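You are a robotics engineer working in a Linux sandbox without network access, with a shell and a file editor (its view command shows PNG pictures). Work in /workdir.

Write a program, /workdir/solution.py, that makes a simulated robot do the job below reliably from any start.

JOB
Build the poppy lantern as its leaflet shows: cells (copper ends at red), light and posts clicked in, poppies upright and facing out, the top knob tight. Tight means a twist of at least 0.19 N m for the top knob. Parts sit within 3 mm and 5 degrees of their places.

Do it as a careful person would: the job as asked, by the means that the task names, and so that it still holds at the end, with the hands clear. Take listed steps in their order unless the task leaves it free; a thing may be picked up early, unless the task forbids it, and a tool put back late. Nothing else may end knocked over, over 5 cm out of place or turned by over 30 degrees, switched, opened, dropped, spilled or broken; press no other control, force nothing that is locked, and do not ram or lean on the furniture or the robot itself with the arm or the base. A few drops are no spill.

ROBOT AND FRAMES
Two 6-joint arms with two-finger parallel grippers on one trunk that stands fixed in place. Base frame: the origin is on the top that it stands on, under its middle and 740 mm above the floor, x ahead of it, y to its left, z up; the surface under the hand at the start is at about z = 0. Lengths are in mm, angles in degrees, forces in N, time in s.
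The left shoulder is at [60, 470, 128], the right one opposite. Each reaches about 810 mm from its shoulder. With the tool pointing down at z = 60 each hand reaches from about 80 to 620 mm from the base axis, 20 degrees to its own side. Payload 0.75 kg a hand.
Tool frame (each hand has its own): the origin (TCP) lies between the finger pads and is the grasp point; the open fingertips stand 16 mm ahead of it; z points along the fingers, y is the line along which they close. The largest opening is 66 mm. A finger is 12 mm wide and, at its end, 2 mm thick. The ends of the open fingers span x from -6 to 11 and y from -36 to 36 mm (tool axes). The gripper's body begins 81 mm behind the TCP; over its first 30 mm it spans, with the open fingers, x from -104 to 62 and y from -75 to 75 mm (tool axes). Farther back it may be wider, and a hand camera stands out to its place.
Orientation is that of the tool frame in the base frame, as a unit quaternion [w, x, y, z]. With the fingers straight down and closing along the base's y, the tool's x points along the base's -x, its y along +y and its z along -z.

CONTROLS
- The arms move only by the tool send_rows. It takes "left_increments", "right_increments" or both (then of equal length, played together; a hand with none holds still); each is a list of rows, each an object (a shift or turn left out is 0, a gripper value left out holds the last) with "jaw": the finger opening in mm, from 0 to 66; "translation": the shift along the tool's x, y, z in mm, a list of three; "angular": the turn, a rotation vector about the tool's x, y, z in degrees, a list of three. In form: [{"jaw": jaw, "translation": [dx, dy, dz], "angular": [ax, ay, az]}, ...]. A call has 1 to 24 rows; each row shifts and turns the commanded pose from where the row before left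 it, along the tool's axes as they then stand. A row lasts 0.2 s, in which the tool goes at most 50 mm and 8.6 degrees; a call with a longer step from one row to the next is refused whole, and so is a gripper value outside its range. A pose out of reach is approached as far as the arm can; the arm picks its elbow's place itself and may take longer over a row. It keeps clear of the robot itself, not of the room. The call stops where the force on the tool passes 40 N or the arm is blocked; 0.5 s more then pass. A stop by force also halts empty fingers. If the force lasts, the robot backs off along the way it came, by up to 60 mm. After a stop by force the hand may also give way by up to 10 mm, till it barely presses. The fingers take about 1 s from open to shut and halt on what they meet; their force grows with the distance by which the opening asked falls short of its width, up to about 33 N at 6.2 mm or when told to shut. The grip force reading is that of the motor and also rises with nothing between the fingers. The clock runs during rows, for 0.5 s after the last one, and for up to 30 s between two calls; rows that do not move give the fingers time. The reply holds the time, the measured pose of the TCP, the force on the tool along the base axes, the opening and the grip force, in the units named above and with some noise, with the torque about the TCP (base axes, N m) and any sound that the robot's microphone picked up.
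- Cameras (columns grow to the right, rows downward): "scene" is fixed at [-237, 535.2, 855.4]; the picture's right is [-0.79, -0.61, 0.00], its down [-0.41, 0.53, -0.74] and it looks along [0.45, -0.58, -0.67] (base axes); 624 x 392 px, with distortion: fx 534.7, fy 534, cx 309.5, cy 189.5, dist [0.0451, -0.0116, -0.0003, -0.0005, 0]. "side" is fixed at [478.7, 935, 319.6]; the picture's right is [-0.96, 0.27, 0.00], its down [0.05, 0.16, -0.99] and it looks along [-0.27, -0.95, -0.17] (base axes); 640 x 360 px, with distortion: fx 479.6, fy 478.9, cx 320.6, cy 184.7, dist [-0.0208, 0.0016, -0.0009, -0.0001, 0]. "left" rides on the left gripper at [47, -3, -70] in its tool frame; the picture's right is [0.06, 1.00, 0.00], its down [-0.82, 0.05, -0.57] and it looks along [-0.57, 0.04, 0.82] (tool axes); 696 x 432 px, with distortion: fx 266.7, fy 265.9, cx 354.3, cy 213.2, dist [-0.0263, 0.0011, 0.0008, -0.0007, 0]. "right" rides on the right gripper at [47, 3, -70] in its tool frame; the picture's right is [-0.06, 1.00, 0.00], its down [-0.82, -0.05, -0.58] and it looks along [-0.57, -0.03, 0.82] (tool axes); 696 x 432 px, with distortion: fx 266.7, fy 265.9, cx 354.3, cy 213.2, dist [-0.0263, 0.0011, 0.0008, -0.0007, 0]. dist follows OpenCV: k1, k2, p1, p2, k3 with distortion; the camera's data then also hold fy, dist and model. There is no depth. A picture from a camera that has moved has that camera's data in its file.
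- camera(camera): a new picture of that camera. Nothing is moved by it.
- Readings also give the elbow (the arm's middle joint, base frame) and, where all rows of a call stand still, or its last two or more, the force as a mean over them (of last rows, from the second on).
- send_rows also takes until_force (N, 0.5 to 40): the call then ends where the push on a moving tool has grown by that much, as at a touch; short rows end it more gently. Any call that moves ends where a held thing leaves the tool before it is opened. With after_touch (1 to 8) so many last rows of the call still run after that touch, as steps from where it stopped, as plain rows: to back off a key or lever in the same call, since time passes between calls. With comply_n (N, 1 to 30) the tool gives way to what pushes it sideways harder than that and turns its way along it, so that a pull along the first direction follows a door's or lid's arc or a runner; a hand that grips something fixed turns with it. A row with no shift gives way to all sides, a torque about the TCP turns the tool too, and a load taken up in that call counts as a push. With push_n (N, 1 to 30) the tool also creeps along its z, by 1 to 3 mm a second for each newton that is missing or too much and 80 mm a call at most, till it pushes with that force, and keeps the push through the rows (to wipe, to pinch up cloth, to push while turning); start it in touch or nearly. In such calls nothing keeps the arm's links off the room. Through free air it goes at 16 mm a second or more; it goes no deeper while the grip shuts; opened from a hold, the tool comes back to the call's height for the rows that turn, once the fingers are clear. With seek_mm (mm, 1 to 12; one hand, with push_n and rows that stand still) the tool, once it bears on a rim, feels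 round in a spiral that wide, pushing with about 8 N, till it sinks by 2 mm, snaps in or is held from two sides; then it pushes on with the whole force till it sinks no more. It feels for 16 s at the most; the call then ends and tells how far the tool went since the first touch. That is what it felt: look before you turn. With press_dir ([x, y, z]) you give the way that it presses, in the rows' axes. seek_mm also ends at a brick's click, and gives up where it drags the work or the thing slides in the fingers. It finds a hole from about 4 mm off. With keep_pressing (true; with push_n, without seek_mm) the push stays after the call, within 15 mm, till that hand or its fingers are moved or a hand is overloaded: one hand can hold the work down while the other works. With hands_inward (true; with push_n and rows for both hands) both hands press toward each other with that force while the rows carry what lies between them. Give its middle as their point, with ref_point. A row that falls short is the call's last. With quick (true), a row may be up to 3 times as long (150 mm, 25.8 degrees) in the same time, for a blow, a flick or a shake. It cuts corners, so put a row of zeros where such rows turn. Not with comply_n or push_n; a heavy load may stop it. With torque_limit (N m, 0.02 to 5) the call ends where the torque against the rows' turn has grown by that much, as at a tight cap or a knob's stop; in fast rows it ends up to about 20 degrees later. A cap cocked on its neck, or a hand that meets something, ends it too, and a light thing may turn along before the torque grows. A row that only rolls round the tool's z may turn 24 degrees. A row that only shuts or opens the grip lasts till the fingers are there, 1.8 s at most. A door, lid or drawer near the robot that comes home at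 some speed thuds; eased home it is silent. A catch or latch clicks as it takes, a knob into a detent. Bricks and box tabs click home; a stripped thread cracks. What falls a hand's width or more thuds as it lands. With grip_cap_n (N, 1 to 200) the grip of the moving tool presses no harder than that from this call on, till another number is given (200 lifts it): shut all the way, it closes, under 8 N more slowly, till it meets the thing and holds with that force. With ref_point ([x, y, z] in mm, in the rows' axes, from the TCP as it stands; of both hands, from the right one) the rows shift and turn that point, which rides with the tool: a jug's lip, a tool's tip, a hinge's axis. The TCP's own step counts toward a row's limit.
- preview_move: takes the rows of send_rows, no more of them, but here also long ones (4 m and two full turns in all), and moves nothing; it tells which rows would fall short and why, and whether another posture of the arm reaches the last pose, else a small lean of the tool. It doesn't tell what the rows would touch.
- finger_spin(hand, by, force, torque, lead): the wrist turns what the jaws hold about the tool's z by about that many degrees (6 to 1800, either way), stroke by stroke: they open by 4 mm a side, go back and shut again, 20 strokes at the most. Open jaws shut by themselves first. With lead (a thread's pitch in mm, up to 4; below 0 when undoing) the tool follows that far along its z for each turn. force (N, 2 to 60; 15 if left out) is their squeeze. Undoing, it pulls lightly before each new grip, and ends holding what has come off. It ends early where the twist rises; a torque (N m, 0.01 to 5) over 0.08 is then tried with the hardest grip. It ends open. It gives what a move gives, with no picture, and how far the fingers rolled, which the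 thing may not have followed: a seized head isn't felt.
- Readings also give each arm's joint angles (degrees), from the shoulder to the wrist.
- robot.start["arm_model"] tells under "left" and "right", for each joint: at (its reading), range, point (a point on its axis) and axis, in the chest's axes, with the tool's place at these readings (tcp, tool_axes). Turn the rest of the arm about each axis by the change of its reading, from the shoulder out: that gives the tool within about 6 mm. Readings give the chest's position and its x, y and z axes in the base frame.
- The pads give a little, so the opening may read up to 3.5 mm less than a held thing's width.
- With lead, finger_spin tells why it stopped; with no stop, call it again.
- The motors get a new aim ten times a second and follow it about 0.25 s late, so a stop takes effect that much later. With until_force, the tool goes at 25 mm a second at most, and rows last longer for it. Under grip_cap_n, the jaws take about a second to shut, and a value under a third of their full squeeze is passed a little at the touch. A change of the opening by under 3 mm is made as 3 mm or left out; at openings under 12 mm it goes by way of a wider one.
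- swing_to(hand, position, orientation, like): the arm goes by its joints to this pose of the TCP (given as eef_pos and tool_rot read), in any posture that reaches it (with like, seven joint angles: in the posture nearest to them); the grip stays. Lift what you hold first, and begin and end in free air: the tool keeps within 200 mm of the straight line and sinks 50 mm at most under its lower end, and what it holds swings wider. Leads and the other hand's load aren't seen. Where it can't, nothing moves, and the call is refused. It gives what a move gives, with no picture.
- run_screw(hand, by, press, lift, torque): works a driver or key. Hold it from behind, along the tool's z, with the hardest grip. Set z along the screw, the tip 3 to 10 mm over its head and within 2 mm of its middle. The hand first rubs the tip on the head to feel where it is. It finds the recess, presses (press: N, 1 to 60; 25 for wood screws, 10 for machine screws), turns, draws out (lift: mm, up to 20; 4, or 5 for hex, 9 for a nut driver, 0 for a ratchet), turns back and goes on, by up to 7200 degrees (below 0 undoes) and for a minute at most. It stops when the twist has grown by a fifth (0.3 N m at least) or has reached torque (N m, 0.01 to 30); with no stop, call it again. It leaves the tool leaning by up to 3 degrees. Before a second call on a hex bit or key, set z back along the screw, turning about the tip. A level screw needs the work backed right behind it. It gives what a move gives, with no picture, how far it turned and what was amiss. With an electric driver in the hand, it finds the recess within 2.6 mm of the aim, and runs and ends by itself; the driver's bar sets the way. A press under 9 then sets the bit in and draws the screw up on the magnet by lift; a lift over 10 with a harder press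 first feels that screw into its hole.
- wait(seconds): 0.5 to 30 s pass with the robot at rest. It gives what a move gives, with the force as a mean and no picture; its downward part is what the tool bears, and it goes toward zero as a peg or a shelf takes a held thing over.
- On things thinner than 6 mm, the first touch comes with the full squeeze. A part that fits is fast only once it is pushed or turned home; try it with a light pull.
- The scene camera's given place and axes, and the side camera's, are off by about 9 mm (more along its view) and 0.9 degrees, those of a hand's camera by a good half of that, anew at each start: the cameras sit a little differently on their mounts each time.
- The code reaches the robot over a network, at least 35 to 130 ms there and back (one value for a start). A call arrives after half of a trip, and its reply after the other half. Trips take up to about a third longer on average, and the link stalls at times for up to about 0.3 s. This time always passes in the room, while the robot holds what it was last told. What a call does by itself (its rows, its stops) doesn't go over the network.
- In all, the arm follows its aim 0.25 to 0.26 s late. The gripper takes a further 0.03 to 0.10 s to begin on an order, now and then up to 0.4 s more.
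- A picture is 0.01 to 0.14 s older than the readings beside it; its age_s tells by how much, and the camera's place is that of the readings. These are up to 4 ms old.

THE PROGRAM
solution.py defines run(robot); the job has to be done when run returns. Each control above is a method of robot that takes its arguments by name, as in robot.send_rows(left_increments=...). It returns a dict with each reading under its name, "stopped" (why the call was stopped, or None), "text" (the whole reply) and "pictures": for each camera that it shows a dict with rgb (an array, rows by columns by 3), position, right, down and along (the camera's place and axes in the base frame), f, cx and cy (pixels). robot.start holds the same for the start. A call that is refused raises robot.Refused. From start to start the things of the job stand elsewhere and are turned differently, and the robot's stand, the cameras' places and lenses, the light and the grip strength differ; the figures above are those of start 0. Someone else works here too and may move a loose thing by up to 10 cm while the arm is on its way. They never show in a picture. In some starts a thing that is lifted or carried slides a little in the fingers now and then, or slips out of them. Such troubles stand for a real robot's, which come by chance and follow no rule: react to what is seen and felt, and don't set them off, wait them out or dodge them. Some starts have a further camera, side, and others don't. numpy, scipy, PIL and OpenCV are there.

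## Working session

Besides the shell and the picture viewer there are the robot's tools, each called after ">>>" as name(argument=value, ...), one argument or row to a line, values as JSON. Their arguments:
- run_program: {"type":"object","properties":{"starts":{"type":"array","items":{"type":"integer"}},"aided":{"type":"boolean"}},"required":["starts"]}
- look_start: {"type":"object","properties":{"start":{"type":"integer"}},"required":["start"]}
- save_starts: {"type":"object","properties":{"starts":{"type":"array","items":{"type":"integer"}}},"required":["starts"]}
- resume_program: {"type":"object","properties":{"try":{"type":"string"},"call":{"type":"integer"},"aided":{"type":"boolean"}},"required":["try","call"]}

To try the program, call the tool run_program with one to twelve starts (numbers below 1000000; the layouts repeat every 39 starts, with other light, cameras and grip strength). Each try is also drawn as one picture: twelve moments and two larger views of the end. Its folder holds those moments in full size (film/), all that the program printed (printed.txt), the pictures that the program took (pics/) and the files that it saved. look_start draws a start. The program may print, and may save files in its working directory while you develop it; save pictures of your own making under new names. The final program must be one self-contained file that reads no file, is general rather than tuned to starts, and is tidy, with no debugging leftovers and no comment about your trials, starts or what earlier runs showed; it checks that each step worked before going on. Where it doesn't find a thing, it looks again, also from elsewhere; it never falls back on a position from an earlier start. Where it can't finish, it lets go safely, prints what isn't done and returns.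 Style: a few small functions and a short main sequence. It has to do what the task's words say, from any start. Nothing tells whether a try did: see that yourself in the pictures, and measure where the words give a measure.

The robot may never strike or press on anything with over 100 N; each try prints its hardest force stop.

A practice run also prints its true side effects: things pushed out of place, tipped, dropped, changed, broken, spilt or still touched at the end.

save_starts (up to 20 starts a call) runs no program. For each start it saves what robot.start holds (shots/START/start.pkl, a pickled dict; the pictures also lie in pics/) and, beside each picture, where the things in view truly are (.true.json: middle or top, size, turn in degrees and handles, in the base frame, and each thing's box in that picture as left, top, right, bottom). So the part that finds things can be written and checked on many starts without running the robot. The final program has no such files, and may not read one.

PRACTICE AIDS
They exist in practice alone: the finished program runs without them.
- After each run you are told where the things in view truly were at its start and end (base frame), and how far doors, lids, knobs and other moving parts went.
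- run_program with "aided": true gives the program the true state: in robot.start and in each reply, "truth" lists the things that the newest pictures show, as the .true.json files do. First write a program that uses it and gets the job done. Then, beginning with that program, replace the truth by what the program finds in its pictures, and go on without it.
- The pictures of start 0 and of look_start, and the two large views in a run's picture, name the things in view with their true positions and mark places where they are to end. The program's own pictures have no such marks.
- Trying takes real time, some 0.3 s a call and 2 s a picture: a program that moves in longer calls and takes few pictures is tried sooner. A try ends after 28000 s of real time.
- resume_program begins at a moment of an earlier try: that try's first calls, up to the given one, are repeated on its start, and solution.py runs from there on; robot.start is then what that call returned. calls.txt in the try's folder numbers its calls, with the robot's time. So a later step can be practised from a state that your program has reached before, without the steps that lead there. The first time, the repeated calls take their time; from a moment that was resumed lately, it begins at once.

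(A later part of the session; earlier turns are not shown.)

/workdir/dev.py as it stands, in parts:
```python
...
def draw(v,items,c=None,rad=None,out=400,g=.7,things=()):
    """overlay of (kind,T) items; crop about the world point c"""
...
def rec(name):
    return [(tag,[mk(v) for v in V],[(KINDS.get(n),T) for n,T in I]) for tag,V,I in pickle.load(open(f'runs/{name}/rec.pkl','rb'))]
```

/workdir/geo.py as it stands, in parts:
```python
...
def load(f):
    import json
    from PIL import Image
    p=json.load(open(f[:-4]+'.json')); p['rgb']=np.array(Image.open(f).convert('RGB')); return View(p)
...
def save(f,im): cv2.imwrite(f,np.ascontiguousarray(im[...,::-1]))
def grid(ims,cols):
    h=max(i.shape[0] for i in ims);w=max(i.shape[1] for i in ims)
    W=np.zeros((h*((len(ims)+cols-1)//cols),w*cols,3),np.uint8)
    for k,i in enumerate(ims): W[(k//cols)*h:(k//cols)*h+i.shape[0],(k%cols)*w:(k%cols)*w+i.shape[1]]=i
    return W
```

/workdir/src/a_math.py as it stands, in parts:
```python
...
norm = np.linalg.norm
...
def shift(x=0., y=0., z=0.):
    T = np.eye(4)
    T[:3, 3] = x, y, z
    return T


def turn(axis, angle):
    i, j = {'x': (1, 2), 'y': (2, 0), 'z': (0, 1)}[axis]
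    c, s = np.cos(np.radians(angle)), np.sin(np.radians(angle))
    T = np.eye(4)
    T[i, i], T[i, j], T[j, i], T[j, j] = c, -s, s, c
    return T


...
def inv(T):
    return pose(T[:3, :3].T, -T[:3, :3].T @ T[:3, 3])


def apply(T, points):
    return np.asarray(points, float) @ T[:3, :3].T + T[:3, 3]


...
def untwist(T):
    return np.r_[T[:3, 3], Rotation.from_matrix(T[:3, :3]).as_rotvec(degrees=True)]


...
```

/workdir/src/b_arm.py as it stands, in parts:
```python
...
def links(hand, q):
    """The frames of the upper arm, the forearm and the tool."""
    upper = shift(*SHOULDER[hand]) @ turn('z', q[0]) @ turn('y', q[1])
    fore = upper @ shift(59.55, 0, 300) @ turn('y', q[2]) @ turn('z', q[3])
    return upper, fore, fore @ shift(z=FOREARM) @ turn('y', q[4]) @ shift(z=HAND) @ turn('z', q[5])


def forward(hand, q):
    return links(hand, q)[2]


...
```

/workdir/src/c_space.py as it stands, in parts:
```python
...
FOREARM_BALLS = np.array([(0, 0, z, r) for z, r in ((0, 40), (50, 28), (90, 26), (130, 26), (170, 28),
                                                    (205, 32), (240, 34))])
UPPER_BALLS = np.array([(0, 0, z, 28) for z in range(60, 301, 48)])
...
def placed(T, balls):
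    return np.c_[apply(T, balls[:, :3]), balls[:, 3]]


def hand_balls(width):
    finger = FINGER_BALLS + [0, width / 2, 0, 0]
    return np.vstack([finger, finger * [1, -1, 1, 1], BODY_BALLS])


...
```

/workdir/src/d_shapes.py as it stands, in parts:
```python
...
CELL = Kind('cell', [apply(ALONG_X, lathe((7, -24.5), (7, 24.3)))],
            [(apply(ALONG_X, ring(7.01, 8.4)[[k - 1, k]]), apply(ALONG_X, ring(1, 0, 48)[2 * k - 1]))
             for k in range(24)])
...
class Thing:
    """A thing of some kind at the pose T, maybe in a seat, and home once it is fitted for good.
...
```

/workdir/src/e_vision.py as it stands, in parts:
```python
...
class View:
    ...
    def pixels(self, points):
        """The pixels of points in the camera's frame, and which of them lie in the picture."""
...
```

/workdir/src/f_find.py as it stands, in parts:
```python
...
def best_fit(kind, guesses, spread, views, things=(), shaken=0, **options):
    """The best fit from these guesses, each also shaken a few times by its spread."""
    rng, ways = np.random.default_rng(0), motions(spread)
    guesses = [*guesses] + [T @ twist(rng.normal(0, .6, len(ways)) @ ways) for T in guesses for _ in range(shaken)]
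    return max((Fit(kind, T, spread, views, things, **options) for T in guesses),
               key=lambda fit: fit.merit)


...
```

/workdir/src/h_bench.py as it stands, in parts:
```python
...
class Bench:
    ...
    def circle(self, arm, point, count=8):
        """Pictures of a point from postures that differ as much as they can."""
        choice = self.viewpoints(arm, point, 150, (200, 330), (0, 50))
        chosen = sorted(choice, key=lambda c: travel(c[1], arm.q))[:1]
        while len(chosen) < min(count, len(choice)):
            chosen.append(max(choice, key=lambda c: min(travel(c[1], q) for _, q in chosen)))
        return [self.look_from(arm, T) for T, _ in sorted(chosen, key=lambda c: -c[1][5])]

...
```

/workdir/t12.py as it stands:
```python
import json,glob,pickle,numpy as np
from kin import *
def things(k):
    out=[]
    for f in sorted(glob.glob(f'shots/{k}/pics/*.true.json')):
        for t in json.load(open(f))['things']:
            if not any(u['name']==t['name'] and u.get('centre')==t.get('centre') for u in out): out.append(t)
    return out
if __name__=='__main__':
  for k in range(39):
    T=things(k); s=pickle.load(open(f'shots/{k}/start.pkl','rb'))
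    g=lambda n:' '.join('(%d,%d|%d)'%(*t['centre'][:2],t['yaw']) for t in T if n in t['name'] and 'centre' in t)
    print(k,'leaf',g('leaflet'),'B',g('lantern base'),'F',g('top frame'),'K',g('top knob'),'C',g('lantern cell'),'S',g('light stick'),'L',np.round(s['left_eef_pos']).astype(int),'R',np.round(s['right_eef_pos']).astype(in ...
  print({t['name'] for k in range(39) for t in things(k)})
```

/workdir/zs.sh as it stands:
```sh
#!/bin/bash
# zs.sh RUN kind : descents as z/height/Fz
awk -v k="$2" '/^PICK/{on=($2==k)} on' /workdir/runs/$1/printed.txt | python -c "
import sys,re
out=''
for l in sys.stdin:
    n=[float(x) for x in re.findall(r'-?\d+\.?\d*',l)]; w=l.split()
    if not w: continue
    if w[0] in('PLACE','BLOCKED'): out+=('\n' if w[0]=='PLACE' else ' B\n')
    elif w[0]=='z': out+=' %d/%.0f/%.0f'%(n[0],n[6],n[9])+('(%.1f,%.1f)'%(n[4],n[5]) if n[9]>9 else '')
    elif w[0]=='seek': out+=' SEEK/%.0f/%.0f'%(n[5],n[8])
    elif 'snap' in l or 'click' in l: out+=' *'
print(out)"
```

>>> run_program(
  starts=[2,6,7,9,10,13],
  aided=true,
)

```text
start 2: the program ran to its end; ended at 1566 s after 783 calls; force stops 0; side effects: none; picture: runs/025_start2/film.png
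truly, at the start (base frame, mm): lantern base middle [299.0, -68.0, 21.0], turned -94.0 degrees; poppy pane middle [195.0, 87.0, 52.0], turned -82.0 degrees; poppy pane middle [231.0, 92.0, 52.0], turned -82.0 degrees; poppy pane middle [271.0, 98.0, 52.0], turned -82.0 degrees; poppy pane middle [307.0, 103.0, 52.0], turned -82.0 degrees; top frame middle [442.0, -260.0, 24.0], turned -94.0 degrees; lantern roof middle [448.0, -99.0, 19.0], turned -89.0 degrees; lantern cell middle [184.0, -43.0, 7.0], turned 64.0 degrees; lantern cell middle [293.0, -247.0, 17.0], turned -87.0 degrees; light stick middle [330.0, -421.0, 10.0], turned 43.0 degrees; grooved post middle [339.0, -221.0, 65.0], turned -87.0 degrees; grooved post middle [341.0, -260.0, 65.0], turned -87.0 degrees; grooved post middle [344.0, -299.0, 65.0], turned -87.0 degrees; grooved post middle [346.0, -338.0, 65.0], turned -87.0 degrees; top knob middle [397.0, 76.0, 15.0], turned -146.0 degrees; panel rack middle [251.0, 95.0, 10.0], turned -82.0 degrees
truly, at the end (base frame, mm): lantern base middle [300.0, -65.0, 21.0], turned -93.0 degrees; poppy pane middle [255.0, -62.0, 74.0], turned -93.0 degrees; poppy pane middle [303.0, -18.0, 74.0], turned 177.0 degrees; poppy pane middle [298.0, -110.0, 74.0], turned -3.0 degrees; poppy pane middle [346.0, -67.0, 74.0], turned 87.0 degrees; top frame middle [300.0, -64.0, 146.0], turned -94.0 degrees; lantern roof middle [301.0, -65.0, 145.0], turned -94.0 degrees; lantern cell middle [326.0, -66.0, 37.0], turned -93.0 degrees; lantern cell middle [274.0, -63.0, 37.0], turned -93.0 degrees; light stick middle [300.0, -65.0, 52.0], turned 176.0 degrees; grooved post middle [343.0, -113.0, 73.0], turned -3.0 degrees; grooved post middle [349.0, -21.0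, 73.0], turned -3.0 degrees; grooved post middle [251.0, -108.0, 73.0], turned -4.0 degrees; grooved post middle [257.0, -16.0, 73.0], turned -3.0 degrees; top knob middle [300.0, -64.0, 178.0], turned -156.0 degrees; motor driver middle [326.0, 415.0, 22.0], turned -90.0 degrees

start 6: the program ran to its end; ended at 72 s after 38 calls; force stops 0; side effects: none; picture: runs/025_start6/film.png
truly, at the start (base frame, mm): lantern base middle [165.0, -10.0, 21.0], turned 180.0 degrees; poppy pane middle [139.0, 127.0, 52.0], turned -90.0 degrees; poppy pane middle [175.0, 126.0, 52.0], turned -90.0 degrees; poppy pane middle [216.0, 126.0, 52.0], turned -90.0 degrees; poppy pane middle [252.0, 126.0, 52.0], turned -90.0 degrees; top frame middle [393.0, -248.0, 24.0], turned -93.0 degrees; lantern roof middle [354.0, -41.0, 19.0], turned -69.0 degrees; lantern cell middle [201.0, -186.0, 17.0], turned -99.0 degrees; lantern cell middle [244.0, -193.0, 17.0], turned -99.0 degrees; light stick middle [167.0, -136.0, 13.0], turned -142.0 degrees; grooved post middle [295.0, -177.0, 65.0], turned -99.0 degrees; grooved post middle [289.0, -216.0, 65.0], turned -99.0 degrees; grooved post middle [283.0, -254.0, 65.0], turned -99.0 degrees; grooved post middle [276.0, -293.0, 65.0], turned -99.0 degrees; top knob middle [303.0, 108.0, 15.0], turned 134.0 degrees; panel rack middle [196.0, 126.0, 10.0], turned -90.0 degrees
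truly, at the end (base frame, mm): lantern base middle [165.0, -10.0, 21.0], turned 180.0 degrees; poppy pane middle [139.0, 127.0, 52.0], turned -90.0 degrees; poppy pane middle [175.0, 126.0, 52.0], turned -90.0 degrees; poppy pane middle [216.0, 126.0, 52.0], turned -90.0 degrees; poppy pane middle [252.0, 126.0, 52.0], turned -90.0 degrees; top frame middle [393.0, -248.0, 24.0], turned -93.0 degrees; lantern roof middle [354.0, -41.0, 19.0], turned -69.0 degrees; lantern cell middle [201.0, -186.0, 17.0], turned -99.0 degrees; lantern cell middle [244.0, -193.0, 17.0], turned -99.0 degrees; light stick middle [167.0, -136.0, 13.0], turned -142.0 degrees; grooved post middle [295.0, -177.0, 65.0], turned -99.0 degrees; grooved post middle [289.0, -216.0, 65.0], turned -99.0 degrees; grooved post middle [283.0, -254.0, 65.0], turned -99.0 degrees; grooved post middle [276.0, -293.0, 65.0], turned -99.0 degrees; top knob middle [303.0, 108.0, 15.0], turned 134.0 degrees; motor driver middle [276.0, 385.0, 22.0], turned -90.0 degrees

start 7: the program ran to its end; ended at 1960 s after 933 calls; force stops 0; side effects: none; picture: runs/025_start7/film.png
truly, at the start (base frame, mm): lantern base middle [290.0, -79.0, 21.0], turned -102.0 degrees; poppy pane middle [206.0, 89.0, 52.0], turned -62.0 degrees; poppy pane middle [238.0, 106.0, 52.0], turned -62.0 degrees; poppy pane middle [274.0, 125.0, 52.0], turned -62.0 degrees; poppy pane middle [306.0, 142.0, 52.0], turned -62.0 degrees; top frame middle [413.0, -293.0, 24.0], turned 99.0 degrees; lantern roof middle [445.0, -115.0, 19.0], turned -90.0 degrees; lantern cell middle [140.0, -89.0, 7.0], turned 0.0 degrees; lantern cell middle [248.0, -211.0, 17.0], turned -93.0 degrees; light stick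 middle [260.0, -376.0, 10.0], turned 103.0 degrees; grooved post middle [298.0, -191.0, 65.0], turned -93.0 degrees; grooved post middle [295.0, -229.0, 65.0], turned -93.0 degrees; grooved post middle [293.0, -268.0, 65.0], turned -93.0 degrees; grooved post middle [291.0, -307.0, 65.0], turned -93.0 degrees; top knob middle [446.0, 0.0, 15.0], turned 113.0 degrees; panel rack middle [256.0, 115.0, 10.0], turned -62.0 degrees
truly, at the end (base frame, mm): lantern base middle [291.0, -74.0, 21.0], turned -103.0 degrees; poppy pane middle [246.0, -64.0, 74.0], turned -103.0 degrees; poppy pane middle [281.0, -118.0, 74.0], turned -13.0 degrees; poppy pane middle [301.0, -30.0, 74.0], turned 168.0 degrees; poppy pane middle [336.0, -84.0, 74.0], turned 78.0 degrees; top frame middle [291.0, -74.0, 146.0], turned 167.0 degrees; lantern roof middle [291.0, -73.0, 145.0], turned -103.0 degrees; lantern cell middle [316.0, -80.0, 37.0], turned -104.0 degrees; lantern cell middle [266.0, -69.0, 38.0], turned -102.0 degrees; light stick middle [291.0, -74.0, 52.0], turned 168.0 degrees; grooved post middle [326.0, -129.0, 73.0], turned -103.0 degrees; grooved post middle [346.0, -39.0, 73.0], turned -103.0 degrees; grooved post middle [236.0, -109.0, 73.0], turned -103.0 degrees; grooved post middle [256.0, -19.0, 73.0], turned -13.0 degrees; top knob middle [291.0, -74.0, 178.0], turned 106.0 degrees; motor driver middle [326.0, 415.0, 22.0], turned -90.0 degrees

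start 9: the program ran to its end; ended at 1827 s after 842 calls; force stops 0; side effects: none; picture: runs/025_start9/film.png
truly, at the start (base frame, mm): lantern base middle [234.0, -90.0, 21.0], turned -118.0 degrees; poppy pane middle [307.0, 78.0, 52.0], turned -62.0 degrees; poppy pane middle [339.0, 95.0, 52.0], turned -62.0 degrees; poppy pane middle [375.0, 114.0, 52.0], turned -62.0 degrees; poppy pane middle [407.0, 131.0, 52.0], turned -62.0 degrees; top frame middle [477.0, -361.0, 24.0], turned 162.0 degrees; lantern roof middle [445.0, -115.0, 19.0], turned -90.0 degrees; lantern cell middle [115.0, -216.0, 7.0], turned -20.0 degrees; lantern cell middle [292.0, -241.0, 17.0], turned -82.0 degrees; light stick middle [165.0, -293.0, 10.0], turned -157.0 degrees; grooved post middle [336.0, -211.0, 65.0], turned -82.0 degrees; grooved post middle [342.0, -250.0, 65.0], turned -82.0 degrees; grooved post middle [347.0, -289.0, 65.0], turned -82.0 degrees; grooved post middle [352.0, -327.0, 65.0], turned -82.0 degrees; top knob middle [482.0, -18.0, 15.0], turned -176.0 degrees; parts stand middle [300.0, -275.0, 10.0], turned -82.0 degrees
truly, at the end (base frame, mm): lantern base middle [235.0, -86.0, 21.0], turned -119.0 degrees; poppy pane middle [195.0, -64.0, 74.0], turned -119.0 degrees; poppy pane middle [257.0, -47.0, 74.0], turned 151.0 degrees; poppy pane middle [213.0, -127.0, 74.0], turned -29.0 degrees; poppy pane middle [275.0, -109.0, 74.0], turned 61.0 degrees; top frame middle [234.0, -86.0, 146.0], turned -119.0 degrees; lantern roof middle [234.0, -86.0, 145.0], turned -30.0 degrees; lantern cell middle [257.0, -99.0, 37.0], turned -119.0 degrees; lantern cell middle [212.0, -74.0, 37.0], turned -118.0 degrees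; light stick middle [235.0, -86.0, 52.0], turned -29.0 degrees; grooved post middle [172.0, -105.0, 73.0], turned -28.0 degrees; grooved post middle [216.0, -24.0, 73.0], turned -119.0 degrees; grooved post middle [253.0, -149.0, 73.0], turned -29.0 degrees; grooved post middle [297.0, -68.0, 73.0], turned -118.0 degrees; top knob middle [234.0, -86.0, 178.0], turned -179.0 degrees; motor driver middle [326.0, 375.0, 22.0], turned -90.0 degrees

start 10: the program ran to its end; ended at 1898 s after 929 calls; force stops 0; side effects: none; picture: runs/025_start10/film.png
truly, at the start (base frame, mm): lantern base middle [237.0, -47.0, 21.0], turned 42.0 degrees; poppy pane middle [266.0, 160.0, 52.0], turned -114.0 degrees; poppy pane middle [299.0, 145.0, 52.0], turned -114.0 degrees; poppy pane middle [336.0, 129.0, 52.0], turned -114.0 degrees; poppy pane middle [369.0, 114.0, 52.0], turned -114.0 degrees; top frame middle [435.0, -261.0, 24.0], turned -101.0 degrees; lantern roof middle [414.0, -29.0, 19.0], turned -78.0 degrees; lantern cell middle [239.0, -190.0, 17.0], turned -90.0 degrees; lantern cell middle [282.0, -190.0, 17.0], turned -90.0 degrees; light stick middle [184.0, -375.0, 10.0], turned -68.0 degrees; grooved post middle [330.0, -166.0, 65.0], turned -90.0 degrees; grooved post middle [330.0, -205.0, 65.0], turned -90.0 degrees; grooved post middle [330.0, -244.0, 65.0], turned -90.0 degrees; grooved post middle [330.0, -283.0, 65.0], turned -90.0 degrees; top knob middle [435.0, 106.0, 15.0], turned -47.0 degrees; panel rack middle [318.0, 137.0, 10.0], turned -114.0 degrees
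truly, at the end (base frame, mm): lantern base middle [236.0, -47.0, 21.0], turned 41.0 degrees; poppy pane middle [267.0, -81.0, 74.0], turned 41.0 degrees; poppy pane middle [271.0, -17.0, 74.0], turned 131.0 degrees; poppy pane middle [206.0, -12.0, 74.0], turned -139.0 degrees; poppy pane middle [202.0, -78.0, 74.0], turned -49.0 degrees; top frame middle [236.0, -47.0, 146.0], turned -49.0 degrees; lantern roof middle [236.0, -47.0, 145.0], turned -50.0 degrees; lantern cell middle [219.0, -28.0, 37.0], turned 41.0 degrees; lantern cell middle [253.0, -67.0, 38.0], turned 41.0 degrees; light stick middle [236.0, -47.0, 52.0], turned 134.0 degrees; grooved post middle [171.0, -43.0, 73.0], turned -139.0 degrees; grooved post middle [240.0, 18.0, 73.0], turned -140.0 degrees; grooved post middle [232.0, -112.0, 73.0], turned -139.0 degrees; grooved post middle [301.0, -51.0, 73.0], turned -49.0 degrees; top knob middle [236.0, -47.0, 178.0], turned -109.0 degrees; motor driver middle [326.0, 385.0, 22.0], turned -90.0 degrees

start 13: the program ran to its end; ended at 1858 s after 728 calls; force stops 4, the hardest at 40 N; side effects: lt panel4 is still touched; picture: runs/025_start13/film.png
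truly, at the start (base frame, mm): lantern base middle [156.0, -38.0, 21.0], turned 52.0 degrees; poppy pane middle [215.0, 172.0, 52.0], turned -107.0 degrees; poppy pane middle [250.0, 161.0, 52.0], turned -107.0 degrees; poppy pane middle [289.0, 149.0, 52.0], turned -107.0 degrees; poppy pane middle [323.0, 139.0, 52.0], turned -107.0 degrees; top frame middle [431.0, -280.0, 24.0], turned -103.0 degrees; lantern roof middle [442.0, -72.0, 19.0], turned -101.0 degrees; lantern cell middle [193.0, -231.0, 10.0], turned 166.0 degrees; lantern cell middle [274.0, -222.0, 17.0], turned -91.0 degrees; light stick middle [311.0, -147.0, 10.0], turned -168.0 degrees; grooved post middle [322.0, -199.0, 65.0], turned -91.0 degrees; grooved post middle [322.0, -238.0, 65.0], turned -91.0 degrees; grooved post middle [321.0, -277.0, 65.0], turned -91.0 degrees; grooved post middle [321.0, -316.0, 65.0], turned -91.0 degrees; top knob middle [331.0, 43.0, 15.0], turned -52.0 degrees; panel rack middle [269.0, 155.0, 10.0], turned -107.0 degrees
truly, at the end (base frame, mm): lantern base middle [156.0, -40.0, 21.0], turned 50.0 degrees; poppy pane middle [127.0, -75.0, 74.0], turned -40.0 degrees; poppy pane middle [121.0, -11.0, 74.0], turned -130.0 degrees; poppy pane middle [186.0, -4.0, 74.0], turned 140.0 degrees; poppy pane middle [161.0, -74.0, 209.0], turned 44.0 degrees; top frame middle [431.0, -280.0, 24.0], turned -103.0 degrees; lantern roof middle [442.0, -72.0, 19.0], turned -101.0 degrees; lantern cell middle [176.0, -56.0, 38.0], turned 51.0 degrees; lantern cell middle [136.0, -23.0, 37.0], turned 50.0 degrees; light stick middle [156.0, -39.0, 52.0], turned -38.0 degrees; grooved post middle [91.0, -46.0, 73.0], turned -130.0 degrees; grooved post middle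 [150.0, 25.0, 73.0], turned -130.0 degrees; grooved post middle [162.0, -105.0, 73.0], turned -40.0 degrees; grooved post middle [221.0, -34.0, 73.0], turned -130.0 degrees; top knob middle [331.0, 43.0, 15.0], turned -52.0 degrees; parts stand middle [272.0, -260.0, 10.0], turned -92.0 degrees
```

```bash
cd /workdir; ./pr.sh 025_start2 025_start7 025_start9 025_start10 025_start13 | cut -c1-2200; head -30 runs/025_start6/printed.txt | cut -c1-250
```

```text
== 025_start2 |67 cell R22 f0 >7 * @-5 |102 cell R0 f0 >5 f0 * @-2 |138 light R1 <TRUTH moved lantern cell [324. -69. 86.] -> [326. -66. 37.] tilt 7 call 142> >90 b68(3,1) * seek-1 @-1 |170 post R0 <TRUTH moved light stick [298. -65. 91.] -> [300. -65. 52.] tilt 0 call 174> >0 * @-6 |204 post R0 <TRUTH moved grooved post [256. -14. 116.] -> [257. -16. 73.] tilt 0 call 207> >0 * seek-2 @-2 |233 post R0 <TRUTH moved grooved post [252. -106. 116.] -> [251. -108. 73.] tilt 0 call 236> >1 * @-3 |269 post R0 <TRUTH moved grooved post [348. -22. 113.] -> [349. -21. 73.] tilt 0 call 272> s74(3,0) >1 * @-4 |299 pane R15 <TRUTH moved grooved post [343. -114. 113.] -> [343. -113. 73.] tilt 0 call 304> p67(4,0) f0 p61 g77(3,1) f0 >14 @1 |342 pane R15 r56(5,0) W63(7,1) p73(4,1) f0 p48 <Setback: the pane is not where it was.> <TRUTH moved parts stand [298. -282. 10.] -> [289. -286. 10.] tilt 0 call 360> r62(5,0) W62(7,1) |370 pane R15 f0 f0 >13 g71(4,0) @-0 |417 pane R14 p72(4,1) f0 <TRUTH moved panel rack [251. 95. 10.] -> [246. 88. 10.] tilt 0 call 429> f0 >14 @-0 |460 pane L30 r67(3,0) p68(5,0) f0 g71(3,0) f0 >30 S73(17,3) g74(17,3) <REPLAN> >28~ @-5 |501 pane R15 p68(5,2) f0 p62 g77(3,0) f0 >14 g73(3,1) @0 |545 top R0 >0 @-4 |576 roof R0 >0 @-3 |612 knob L30 k71(3,1) >30 g57 @-4 |643 tight R0........ M0.35 M0.40 @-5
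== 025_start7 |65 cell R22 f0 >5 * @-5 |102 cell R1 <TRUTH moved lantern cell [265. -74. 83.] -> [265. -71. 38.] tilt 13 call 107> f0 >6 * @-4 |137 light R11~ <TRUTH moved lantern cell [314. -83. 83.] -> [316. -80. 37.] tilt 8 call 140> l66(3,3) g56 >13~ @-1 |159 light R31 l36(1,11) W56(6,20) l60 g60 >60 seek9 seek9 <BLOCKED> >60 S63(4,4) g61(4,4) seek11 seek10 <BLOCKED> >61 g62 seek11 seek9 <BLOCKED> >36~ @1 |247 light R31 l45(7,8) W44(13,11) <Setback: the light stick is not where it was.> r60 W59 <Setback: a light stick was not found.> r60 W61 |288 light R32 l60 W59(4,2) >60 g60 * seek-2 @-2 |321 post R0 <TRUTH moved light stick [291. -74. 64.] -> [291. -75. 52.] tilt 0 call 325> >0 * seek-2 @-2 |350 post R0 <TRUTH moved grooved post [258. -19. 118.] -> [256. -20. 73.] tilt 0 call 353> >1 * seek-1 @-1 |379 post R0 <TRUTH moved grooved post [236. -108. 118.] -> [236. -109. 73.] tilt 0 call 382> >0 * seek-0 @-1 |408 post R0 <TRUTH moved grooved post [346. -40. 115.] -> [346. -40. 73.] tilt 0 call 411> >0 <TRUTH moved parts stand [249. -246. 10.] -> [241. -252. 10.] tilt 0 call 423> * @-2 |442 pane R15 <TRUTH moved grooved post [327. -131. 112.] -> [326. -129. 73.] tilt 0 call 447> r56 W55(4,1) p75(4,3) f0 g75(4,2) f0 >16 g70(3,2) <BLOCKED> >14 <BLOCKED> >15 @1 |516 pane R15 r60(6,1) W60(6,1) p61(4,0) W75 f0 g71(3,2) f0 >13 @-2 |561 pane L15 r61 W64(9,3) p55 W71 f0 f0 >15 @-4 |614 pane L30~ r61 W61 p65(6,1) f0 f0 >30~ r56(4,2) W66(6,0) @-4 |648 pane R15 p77(3,2) f0 g73(6,3) f0 >18 g72(5,3) @1 |692 top R0 t62 g61 >0 @-2 |722 roof R0 >1 g62 @-1 |759 knob R15 k67(3,3) g62 >14 @0 |792 tight R0........ M0.35 M0.37 @-5
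== 025_start9 |66 cell R0 f0 >7 * @-3 |98 cell R21 <TRUTH moved lantern cell [256. -101. 81.] -> [257. -101. 37.] tilt 8 call 101> f0 >6 * @-4 |132 light R1 <TRUTH moved lantern cell [210. -76. 83.] -> [212. -74. 37.] tilt 13 call 136> >90 b69(3,1) * seek-2 @-2 |162 post R0 <TRUTH moved light stick [236. -87. 93.] -> [235. -87. 52.] tilt 0 call 165> >0 * seek-3 @-2 |191 post R0 <TRUTH moved grooved post [298. -67. 118.] -> [297. -68. 73.] tilt 0 call 194> >0 seek8 seek6 <BLOCKED> >0 S73(7,1) g73(7,1) seek8 seek5 <BLOCKED> >2 S70(7,4) g70(7,4) * @-3 |271 post R0 <TRUTH moved parts stand [300. -275. 10.] -> [292. -278. 10.] tilt 0 call 281> >0 * seek1 @1 |299 post R0 <TRUTH moved grooved post [217. -17. 86.] -> [216. -24. 73.] tilt 0 call 302> s75(3,0) >0 seek10 seek9 <BLOCKED> >0 g71(4,2) * @-0 |347 pane L15 r59 W61 f0 g75(3,1) f0 >16 @-0 |394 pane L15 p76(3,2) f0 f0 >14 <BLOCKED> >15 @-1 |467 pane L44 r68(3,1) f0 f0 >43 @-3 |516 pane L2~ p67(3,0) f0 <TRUTH moved panel rack [357. 104. 10.] -> [359. 112. 10.] tilt 0 call 528> f0 >1~ r74(3,1) @-1 |551 pane L44 f0 f0 >44 g70(3,0) @-1 |599 top R0 >0 @-1 |633 roof R0 >0 @-1 |672 knob R14 k67(3,5) >13 @-0 |701 tight R0........ M0.31 M0.38 @-3
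== 025_start10 |67 cell R10 f0 >7 * @-3 |99 cell R21 <TRUTH moved lantern cell [219. -25. 85.] -> [219. -28. 37.] tilt 5 call 102> f0 >6 * @-1 |128 light R41~ <TRUTH moved lantern cell [254. -67. 81.] -> [253. -67. 38.] tilt 13 call 131> >43~ @-2 |150 light R46 l72(1,9) g67(1,17) >45 g56(0,17) <REPLAN> >45 g56 * @-4 |187 post R0 <TRUTH moved light stick [235. -46. 95.] -> [236. -47. 52.] tilt 0 call 191> s71(4,1) >0 * @-5 |223 post R0 <TRUTH moved grooved post [302. -51. 114.] -> [301. -51. 73.] tilt 0 call 226> >0 * seek-1 @-1 |247 post R0 <TRUTH moved grooved post [233. -113. 115.] -> [232. -112. 73.] tilt 0 call 250> <TRUTH moved parts stand [285. -225. 10.] -> [277. -227. 10.] tilt 0 call 258> >1 * seek-2 @-2 |281 post R0 <TRUTH moved grooved post [238. 18. 115.] -> [240. 18. 73.] tilt 0 call 284> >0 * seek0 @0 |313 pane L3 <TRUTH moved grooved post [172. -42. 110.] -> [171. -43. 73.] tilt 0 call 318> r56 W57(3,2) p61 W64 f0 g73(3,0) f0 >0 @-2 |358 pane L15 p72(4,2) f0 p60 <TRUTH moved panel rack [318. 137. 10.] -> [311. 143. 10.] tilt 0 call 370> g75(3,2) f0 >16 g72(5,2) <BLOCKED> >15 @2 |425 pane L15 r51 W62(7,0) p60(3,0) W62(3,0) f0 f0 >12~ r68(3,0) g74(4,2) @-4 |462 pane L14 r62 p70(5,3) f0 g76(5,3) f0 >12~ g71(4,3) @-1 |491 pane L15 r54 W54 p68(4,3) f0 g74(4,2) f0 >13~ r60(4,1) W69(5,1) S75(3,2) g75(3,2) @-1 |525 pane L15 f0 g72(6,3) f0 >12~ r68(3,1) g72(5,4) @-1 |554 pane L15 r60 W61 f0 <TRUTH moved panel rack [311. 143. 10.] -> [307. 154. 10.] tilt 0 call 564> g73(4,1) f0 >14 g74(4,1) @-0 |601 pane L3~ r70(3,1) p67(3,7) f0 f0 >1~ <BLOCKED> >1~ r74(4,0) @-2 |653 pane R29 p62(4,3) f0 <TRUTH moved panel rack [307. 154. 10.] -> [300. 158. 10.] tilt 0 call 666> f0 >29 @1 p75(3,2) P100(3,2) |695 top R0 >0 @0 |725 roof R0 >0 b61 W61 @-2 |759 knob L15 g52 >14 g62(1,4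) @-2 |790 tight R0........ M0.31 M0.37 @-6
== 025_start13 |66 cell R8 f0 >6 * @-2 |100 cell R22 <TRUTH moved lantern cell [177. -54. 80.] -> [175. -56. 38.] tilt 13 call 103> f0 >5 * @-3 |140 light R46 <TRUTH moved lantern cell [136. -21. 82.] -> [135. -23. 37.] tilt 12 call 143> >44 * seek-2 @-3 |170 post R0 <TRUTH moved light stick [157. -40. 91.] -> [155. -39. 52.] tilt 2 call 173> >0 * seek-3 @-3 |202 post R0 <TRUTH moved grooved post [219. -32. 114.] -> [220. -33. 73.] tilt 0 call 205> >1 * seek-2 @-2 |228 post R0 <TRUTH moved grooved post [160. -104. 115.] -> [162. -104. 73.] tilt 0 call 231> >0 * @-2 |261 post R0 <TRUTH moved grooved post [149. 26. 116.] -> [148. 25. 73.] tilt 0 call 264> >0 * @-4 |291 pane L2 <TRUTH moved grooved post [89. -44. 113.] -> [90. -46. 73.] tilt 0 call 296> r68(3,0) p69(4,3) f0 g77(4,0) f0 >0 g77(3,0) <BLOCKED> >0 @-2 |362 pane L3 r61(4,0) W69(5,1) f0 g69(3,0) f0 >0 @-5 |410 pane L15 <CALL 412 send_rows stopped in row 4 (left hand): the force on the tool passed its limit at 40 N (the readings are from after the stop) (hand on the ot> <Setback: the left arm could not follow.> <CALL 413 wait None 1, the hardest at 40 N> <CALL 414 wait None 1, the hardest at 40 N> <CALL 415 send_rows None 1, the hardest at 40 N> <CALL 416 send_rows stopped in row 9 (left hand): the force on the tool passed its limit at 40 N (the readings are from after the stop) (hand on the ot> <Setback: the left arm could not follow.> <CALL 417 wait None 2, the hardest at 40 N> <CALL 418 wait None 2, the hardest at 40 N> <CALL 419 send_rows None 2, the hardest at 40 N> <CALL 420 send_rows stopped in row 9 (left hand): the force on the tool passed its limit at 40 N (the readings are from after the stop) (hand on the ot> <Setback: the left arm could not follow.> <CALL 421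 wait None 3, the hardest at 40 N> <CALL 422 wait None 3, the hardest at 40 N> <CALL 423 send_rows stopped in row 8 (left hand): the force on the tool passed its limit at 40 N (the readings are from after the stop) (hand on the ot> <Setback: the left arm could not follow.> <CALL 424 wait None 4, the hardest at 40 N> <CALL 425 wait None 4, the hardest at 40 N> <CALL 426 send_rows None 4, the hardest at 40 N> <CALL 427 swing_to None 4, the 
Giving up: the right arm has no free way.
Not done: 2 cell not fitted, 1 light stick not fitted, 4 post not fitted, 4 pane not fitted, 1 top frame not fitted, 1 roof not fitted, 1 knob not fitted, knob not tight.
                                                                                          
                                                                                          
                                                                                          
                                                                                          
                                                                                          
                                                                                          
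                                                                                          
                                                                                          
                                                                                          
                                                                                          
                                                                                          
                                                                                          
                                                                                          
                                                                                          
                                                                                          
                                                                                          
                                                                                          
                                                                                          
                                                                                          
                                                                                          
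                                                                                          
                                                                                          
                                                                                          
                                                                                          
                                                                                          
                                                                                          
                                                                                          
                                                                                          
```

View /workdir/runs/025_start2/film.png

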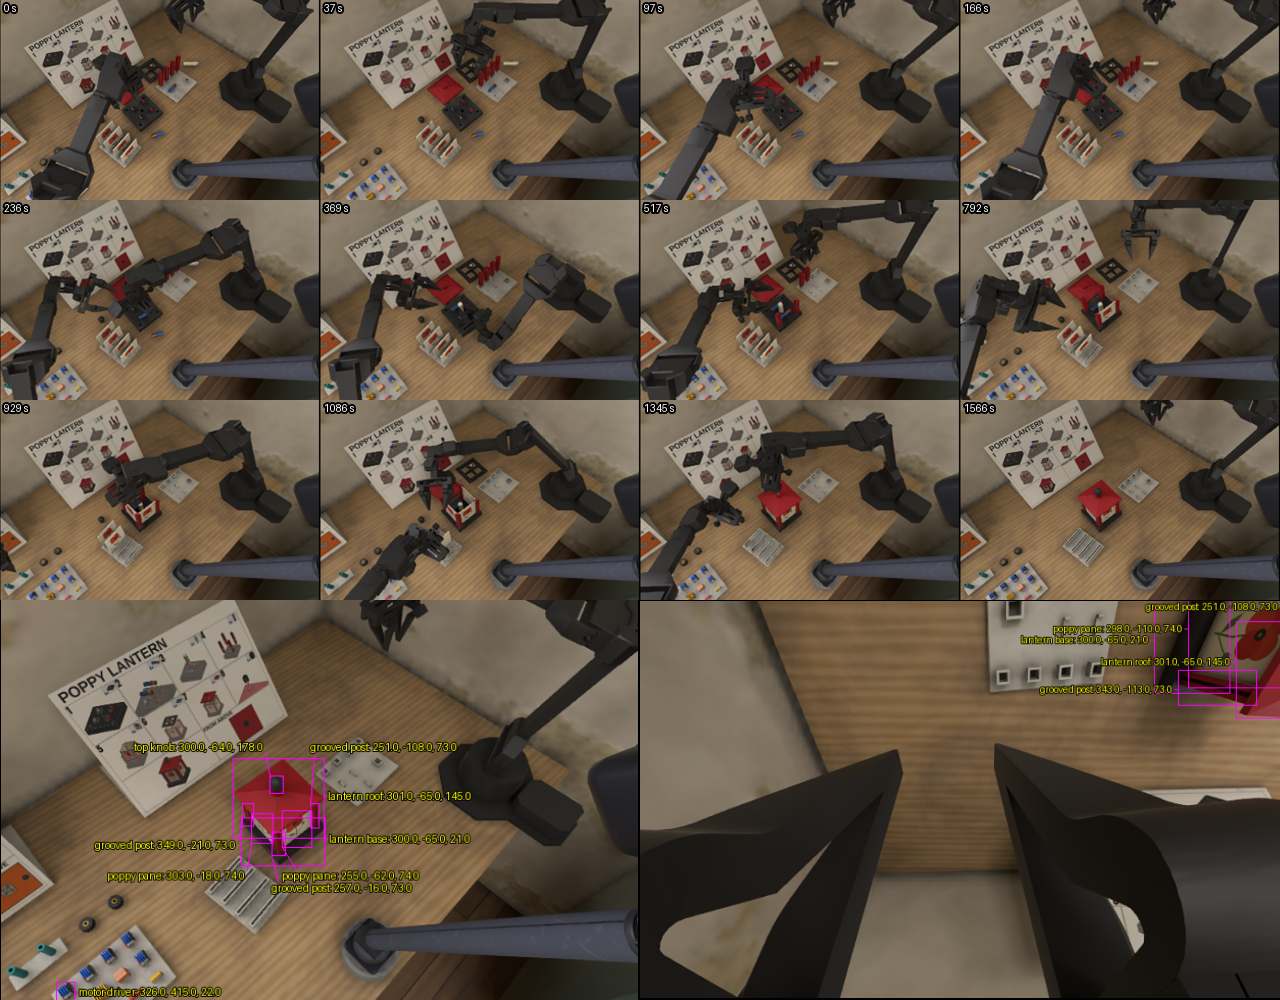

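```bash
cd /workdir; grep -m1 "CALL 412" runs/025_start13/printed.txt | cut -c1-600; sed -i 's/str(r.get(.stopped.))\[:140\]/str(r.get("stopped"))[:60] + str(r.get("stopped"))[115:260]/' src/x_dev.py; grep -n "^41[0-3] \|^40[0-9] " runs/025_start13/calls.txt | tr '\n' ' '; cat > t57.py <<'E'
from dev import *
for run in sys.argv[1:]:
    R=[r for r in rec(run) if r[0]=='sight']; tag,V,I=R[3]; B=I[0][1]; out=[]
    for y in -26,26:
        f=best_fit(CELL,[B@shift(0,y,36)@turn('y',a) for a in(-7,-3,0,3)],(1,1,1.5,.01,4,2),V,[Thing(*i) for i in I if i[0] is not CELL]); d=untwist(inv(B@shift(0,y,36))@f.T); out+=['%.2f'%f.score,d]
    print(run,*out)
st=pickle.load(open('runs/025_start13/states.pkl','rb')); print(sorted(st)[-6:])
E
python t57.py 025_start2 025_start7 025_start9 025_start13 024_start1 024_start4; ls runs/025_start13/film; tail -3 runs/025_start6/calls.txt
```

```text
 CALL 412 send_rows stopped in row 4 (left hand): the force on the tool passed its limit at 40 N (the readings are from after the stop) (hand on the other arm); 1, the hardest at 40 N
400:400 904.2 s send_rows 401:401 905.5 s send_rows 402:402 906.7 s send_rows 403:403 908.0 s send_rows 404:404 909.2 s send_rows 405:405 910.5 s send_rows 406:406 912.0 s send_rows 407:407 913.6 s send_rows 408:408 916.6 s send_rows 409:409 916.8 s camera 410:410 916.9 s camera 411:411 920.5 s send_rows 412:412 921.8 s send_rows 413:413 923.4 s wait 025_start2 0.73 [-0.63  0.47  0.2   0.01 -0.48  0.53] 0.71 [ 0.21  0.35 -0.16  0.02 -1.58 -0.65]
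025_start7 0.73 [-0.67  0.26  0.26  0.   -2.85  0.83] 0.73 [-0.49  0.58 -0.74  0.04  0.   -1.34]
025_start9 0.67 [ 0.27 -0.13  0.11 -0.02 -2.67  0.62] 0.73 [ 0.05 -0.14 -0.01 -0.02 -1.1  -0.93]
025_start13 0.68 [-0.3   0.15 -0.61  0.03  0.01  1.21] 0.63 [-0.18  0.58 -0.55 -0.   -1.19  0.02]
024_start1 0.67 [-0.66  0.44 -0.37 -0.02  1.91 -0.77] 0.69 [-0.48  0.26  0.1   0.04 -1.92 -0.65]
024_start4 0.72 [-0.28  0.6  -0.06 -0.    0.44 -0.15] 0.63 [-0.25  0.77 -0.22  0.    0.19  0.27]
[704, 708, 712, 716, 720, 724]
00_0s.png
01_48s.png
02_89s.png
03_178s.png
04_288s.png
05_446s.png
06_616s.png
07_851s.png
08_1061s.png
09_1312s.png
10_1542s.png
11_1858s.png
36 68.8 s send_rows
37 70.6 s send_rows
38 71.7 s send_rows
```

```bash
cd /workdir; cat > t58.py <<'E'
from dev import *
st=pickle.load(open('runs/025_start13/states.pkl','rb'))[410]
Q={h:a['aim']+a['offsets'] for h,a in zip(('right','left'),st['arms'])}
for h,q in Q.items(): print(h,q,forward(h,q)[:3,3],'z',forward(h,q)[:3,2],'x',forward(h,q)[:3,0])
def parts(h,w):
    u,f,t=links(h,Q[h]); return dict(hand=placed(t,hand_balls(w)),fore=placed(f,FOREARM_BALLS),upper=placed(u,UPPER_BALLS))
A,B=parts('left',17),parts('right',66)
for a in A:
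    for b in B:
        D=cdist(A[a][:,:3],B[b][:,:3])-A[a][:,3:]-B[b][:,3]; i,j=np.unravel_index(D.argmin(),D.shape)
        if D.min()<150: print(a,b,D.min(),hand_balls(17)[i] if a=='hand' else i,hand_balls(66)[j] if b=='hand' else j)
R=rec('025_start13'); P=[r for r in R if r[0]=='placed'][1]
ims=[draw(v,[],None,None,640,.6) for v in P[1]]
for n,(v,other) in enumerate(zip(P[1],(A,B))):
    for balls in other.values():
        C=apply(inv(v.T),balls[:,:3]); uv,ok=v.pixels(C); s=640/696
        for p,c,r in zip(uv,C,balls[:,3]):
            if c[2]>20: cv2.circle(ims[n],(int(320-s*(p[0]-347.5)),int(198-s*(p[1]-215.5))),int(s*r*266/norm(c)),(0,255,0),1,cv2.LINE_AA)
save('v/a.png',grid(ims,2))
E
python t58.py
```

```text
right [ 107.93   -2.53  126.32  -94.22   57.24 -103.89] [ 98.8  -45.02 213.57] z [ 0.65  0.72 -0.25] x [-0.41  0.61  0.68]
left [-74.96  25.58  61.43  -0.69  90.82 -36.61] [184.94  -4.24 188.66] z [-0.   -0.04 -1.  ] x [-0.78  0.62 -0.02]
hand hand 16.23796267097172 [  9. -64. -90.  19.] [ 11.08  40.6  -10.     5.22]
fore hand 148.67169778438281 6 [ 8.78 35.4  10.    1.93]
```

View /workdir/v/a.png

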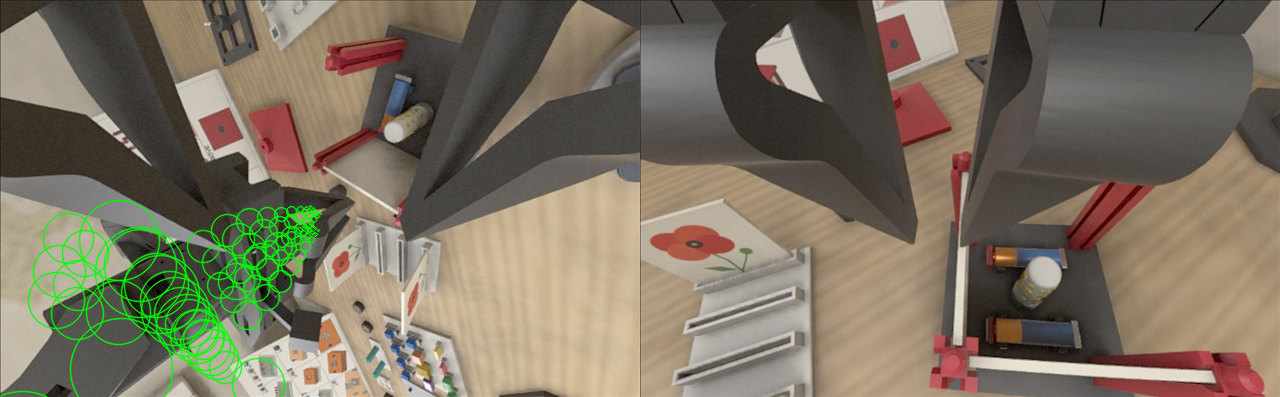

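```bash
cd /workdir; cat > t59.py <<'E'
# t59 RUN kind which rad z : the sight before a block, and the block
from dev import *
ims=[]
for arg in sys.argv[1:]:
    run,name,n,rad,z=arg.split(','); R=rec(run); k=[i for i,r in enumerate(R) if r[0]=='blocked' and r[2][0][0].name.startswith(name)][int(n)]
    for tag,V,I in R[k-1:k+1]:
        ims+=[draw(v,I[:1],apply(I[0][1],(0,0,float(z))),float(rad),320,.6) for v in V]
save('v/a.png',grid(ims,4))
E
python t59.py 025_start7,light,0,45,15 025_start9,post,0,65,35 025_start7,pane,0,70,35 025_start10,pane,0,70,35; ./zs.sh 025_start7 pane | cut -c1-130 | head -5;  ./zs.sh 025_start10 pane | cut -c1-130 | sed -n 3,4p; ./zs.sh 025_start9 pane | cut -c1-130 | sed -n 3,4p; ./zs.sh 025_start13 pane | cut -c1-330 | sed -n 2,2p; ./zs.sh 025_start9 post | cut -c1-130
```

```text
 101/101/4 98/98/4 95/95/5 92/94/12(0.1,0.4) B

 101/102/5 98/98/5 95/96/4 92/94/12(-0.7,1.1) B

 101/100/6 98/97/6 95/95/12(0.4,-0.4) B

 101/99/6 98/94/6 95/92/6 92/86/7 89/81/6 86/78/5 76/64/5 66/53/5 56/45/3 46/35/4 36/32/8 26/29/11(0.5,-1.6) 16/26/18(0.3,-1.7) B

 101/101/5 98/100/6 95/94/6 92/90/6 89/85/6 86/82/5 76/74/10(1.1,-0.9) 66/70/14(1.1,-0.7) 56/66/18(1.0,-0.6) B

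 11/12/5 8/10/12(-0.5,0.6) * SEEK/-3/0
 11/13/5 8/9/10(-0.0,0.6) 5/9/15(0.3,1.1) SEEK/8/13 SEEK/6/11 B

 11/12/5 8/10/11(-0.6,0.9) 5/10/14(-0.3,1.6) SEEK/8/17 SEEK/5/11 B

 11/12/5 8/9/5 5/5/5 2/3/5 0/-0/7 -3/-0/14(0.7,1.4) * -6/-1/15(1.0,2.0)
 11/14/12(0.2,0.3) * SEEK/1/2
 11/12/8 8/12/15(0.2,0.7) SEEK/10/10 SEEK/9/12 B

 11/12/4 8/9/6 5/5/5 2/3/5 0/2/12(-0.4,0.3) -3/2/16(0.1,1.4) * -6/1/19(0.5,1.6)
```

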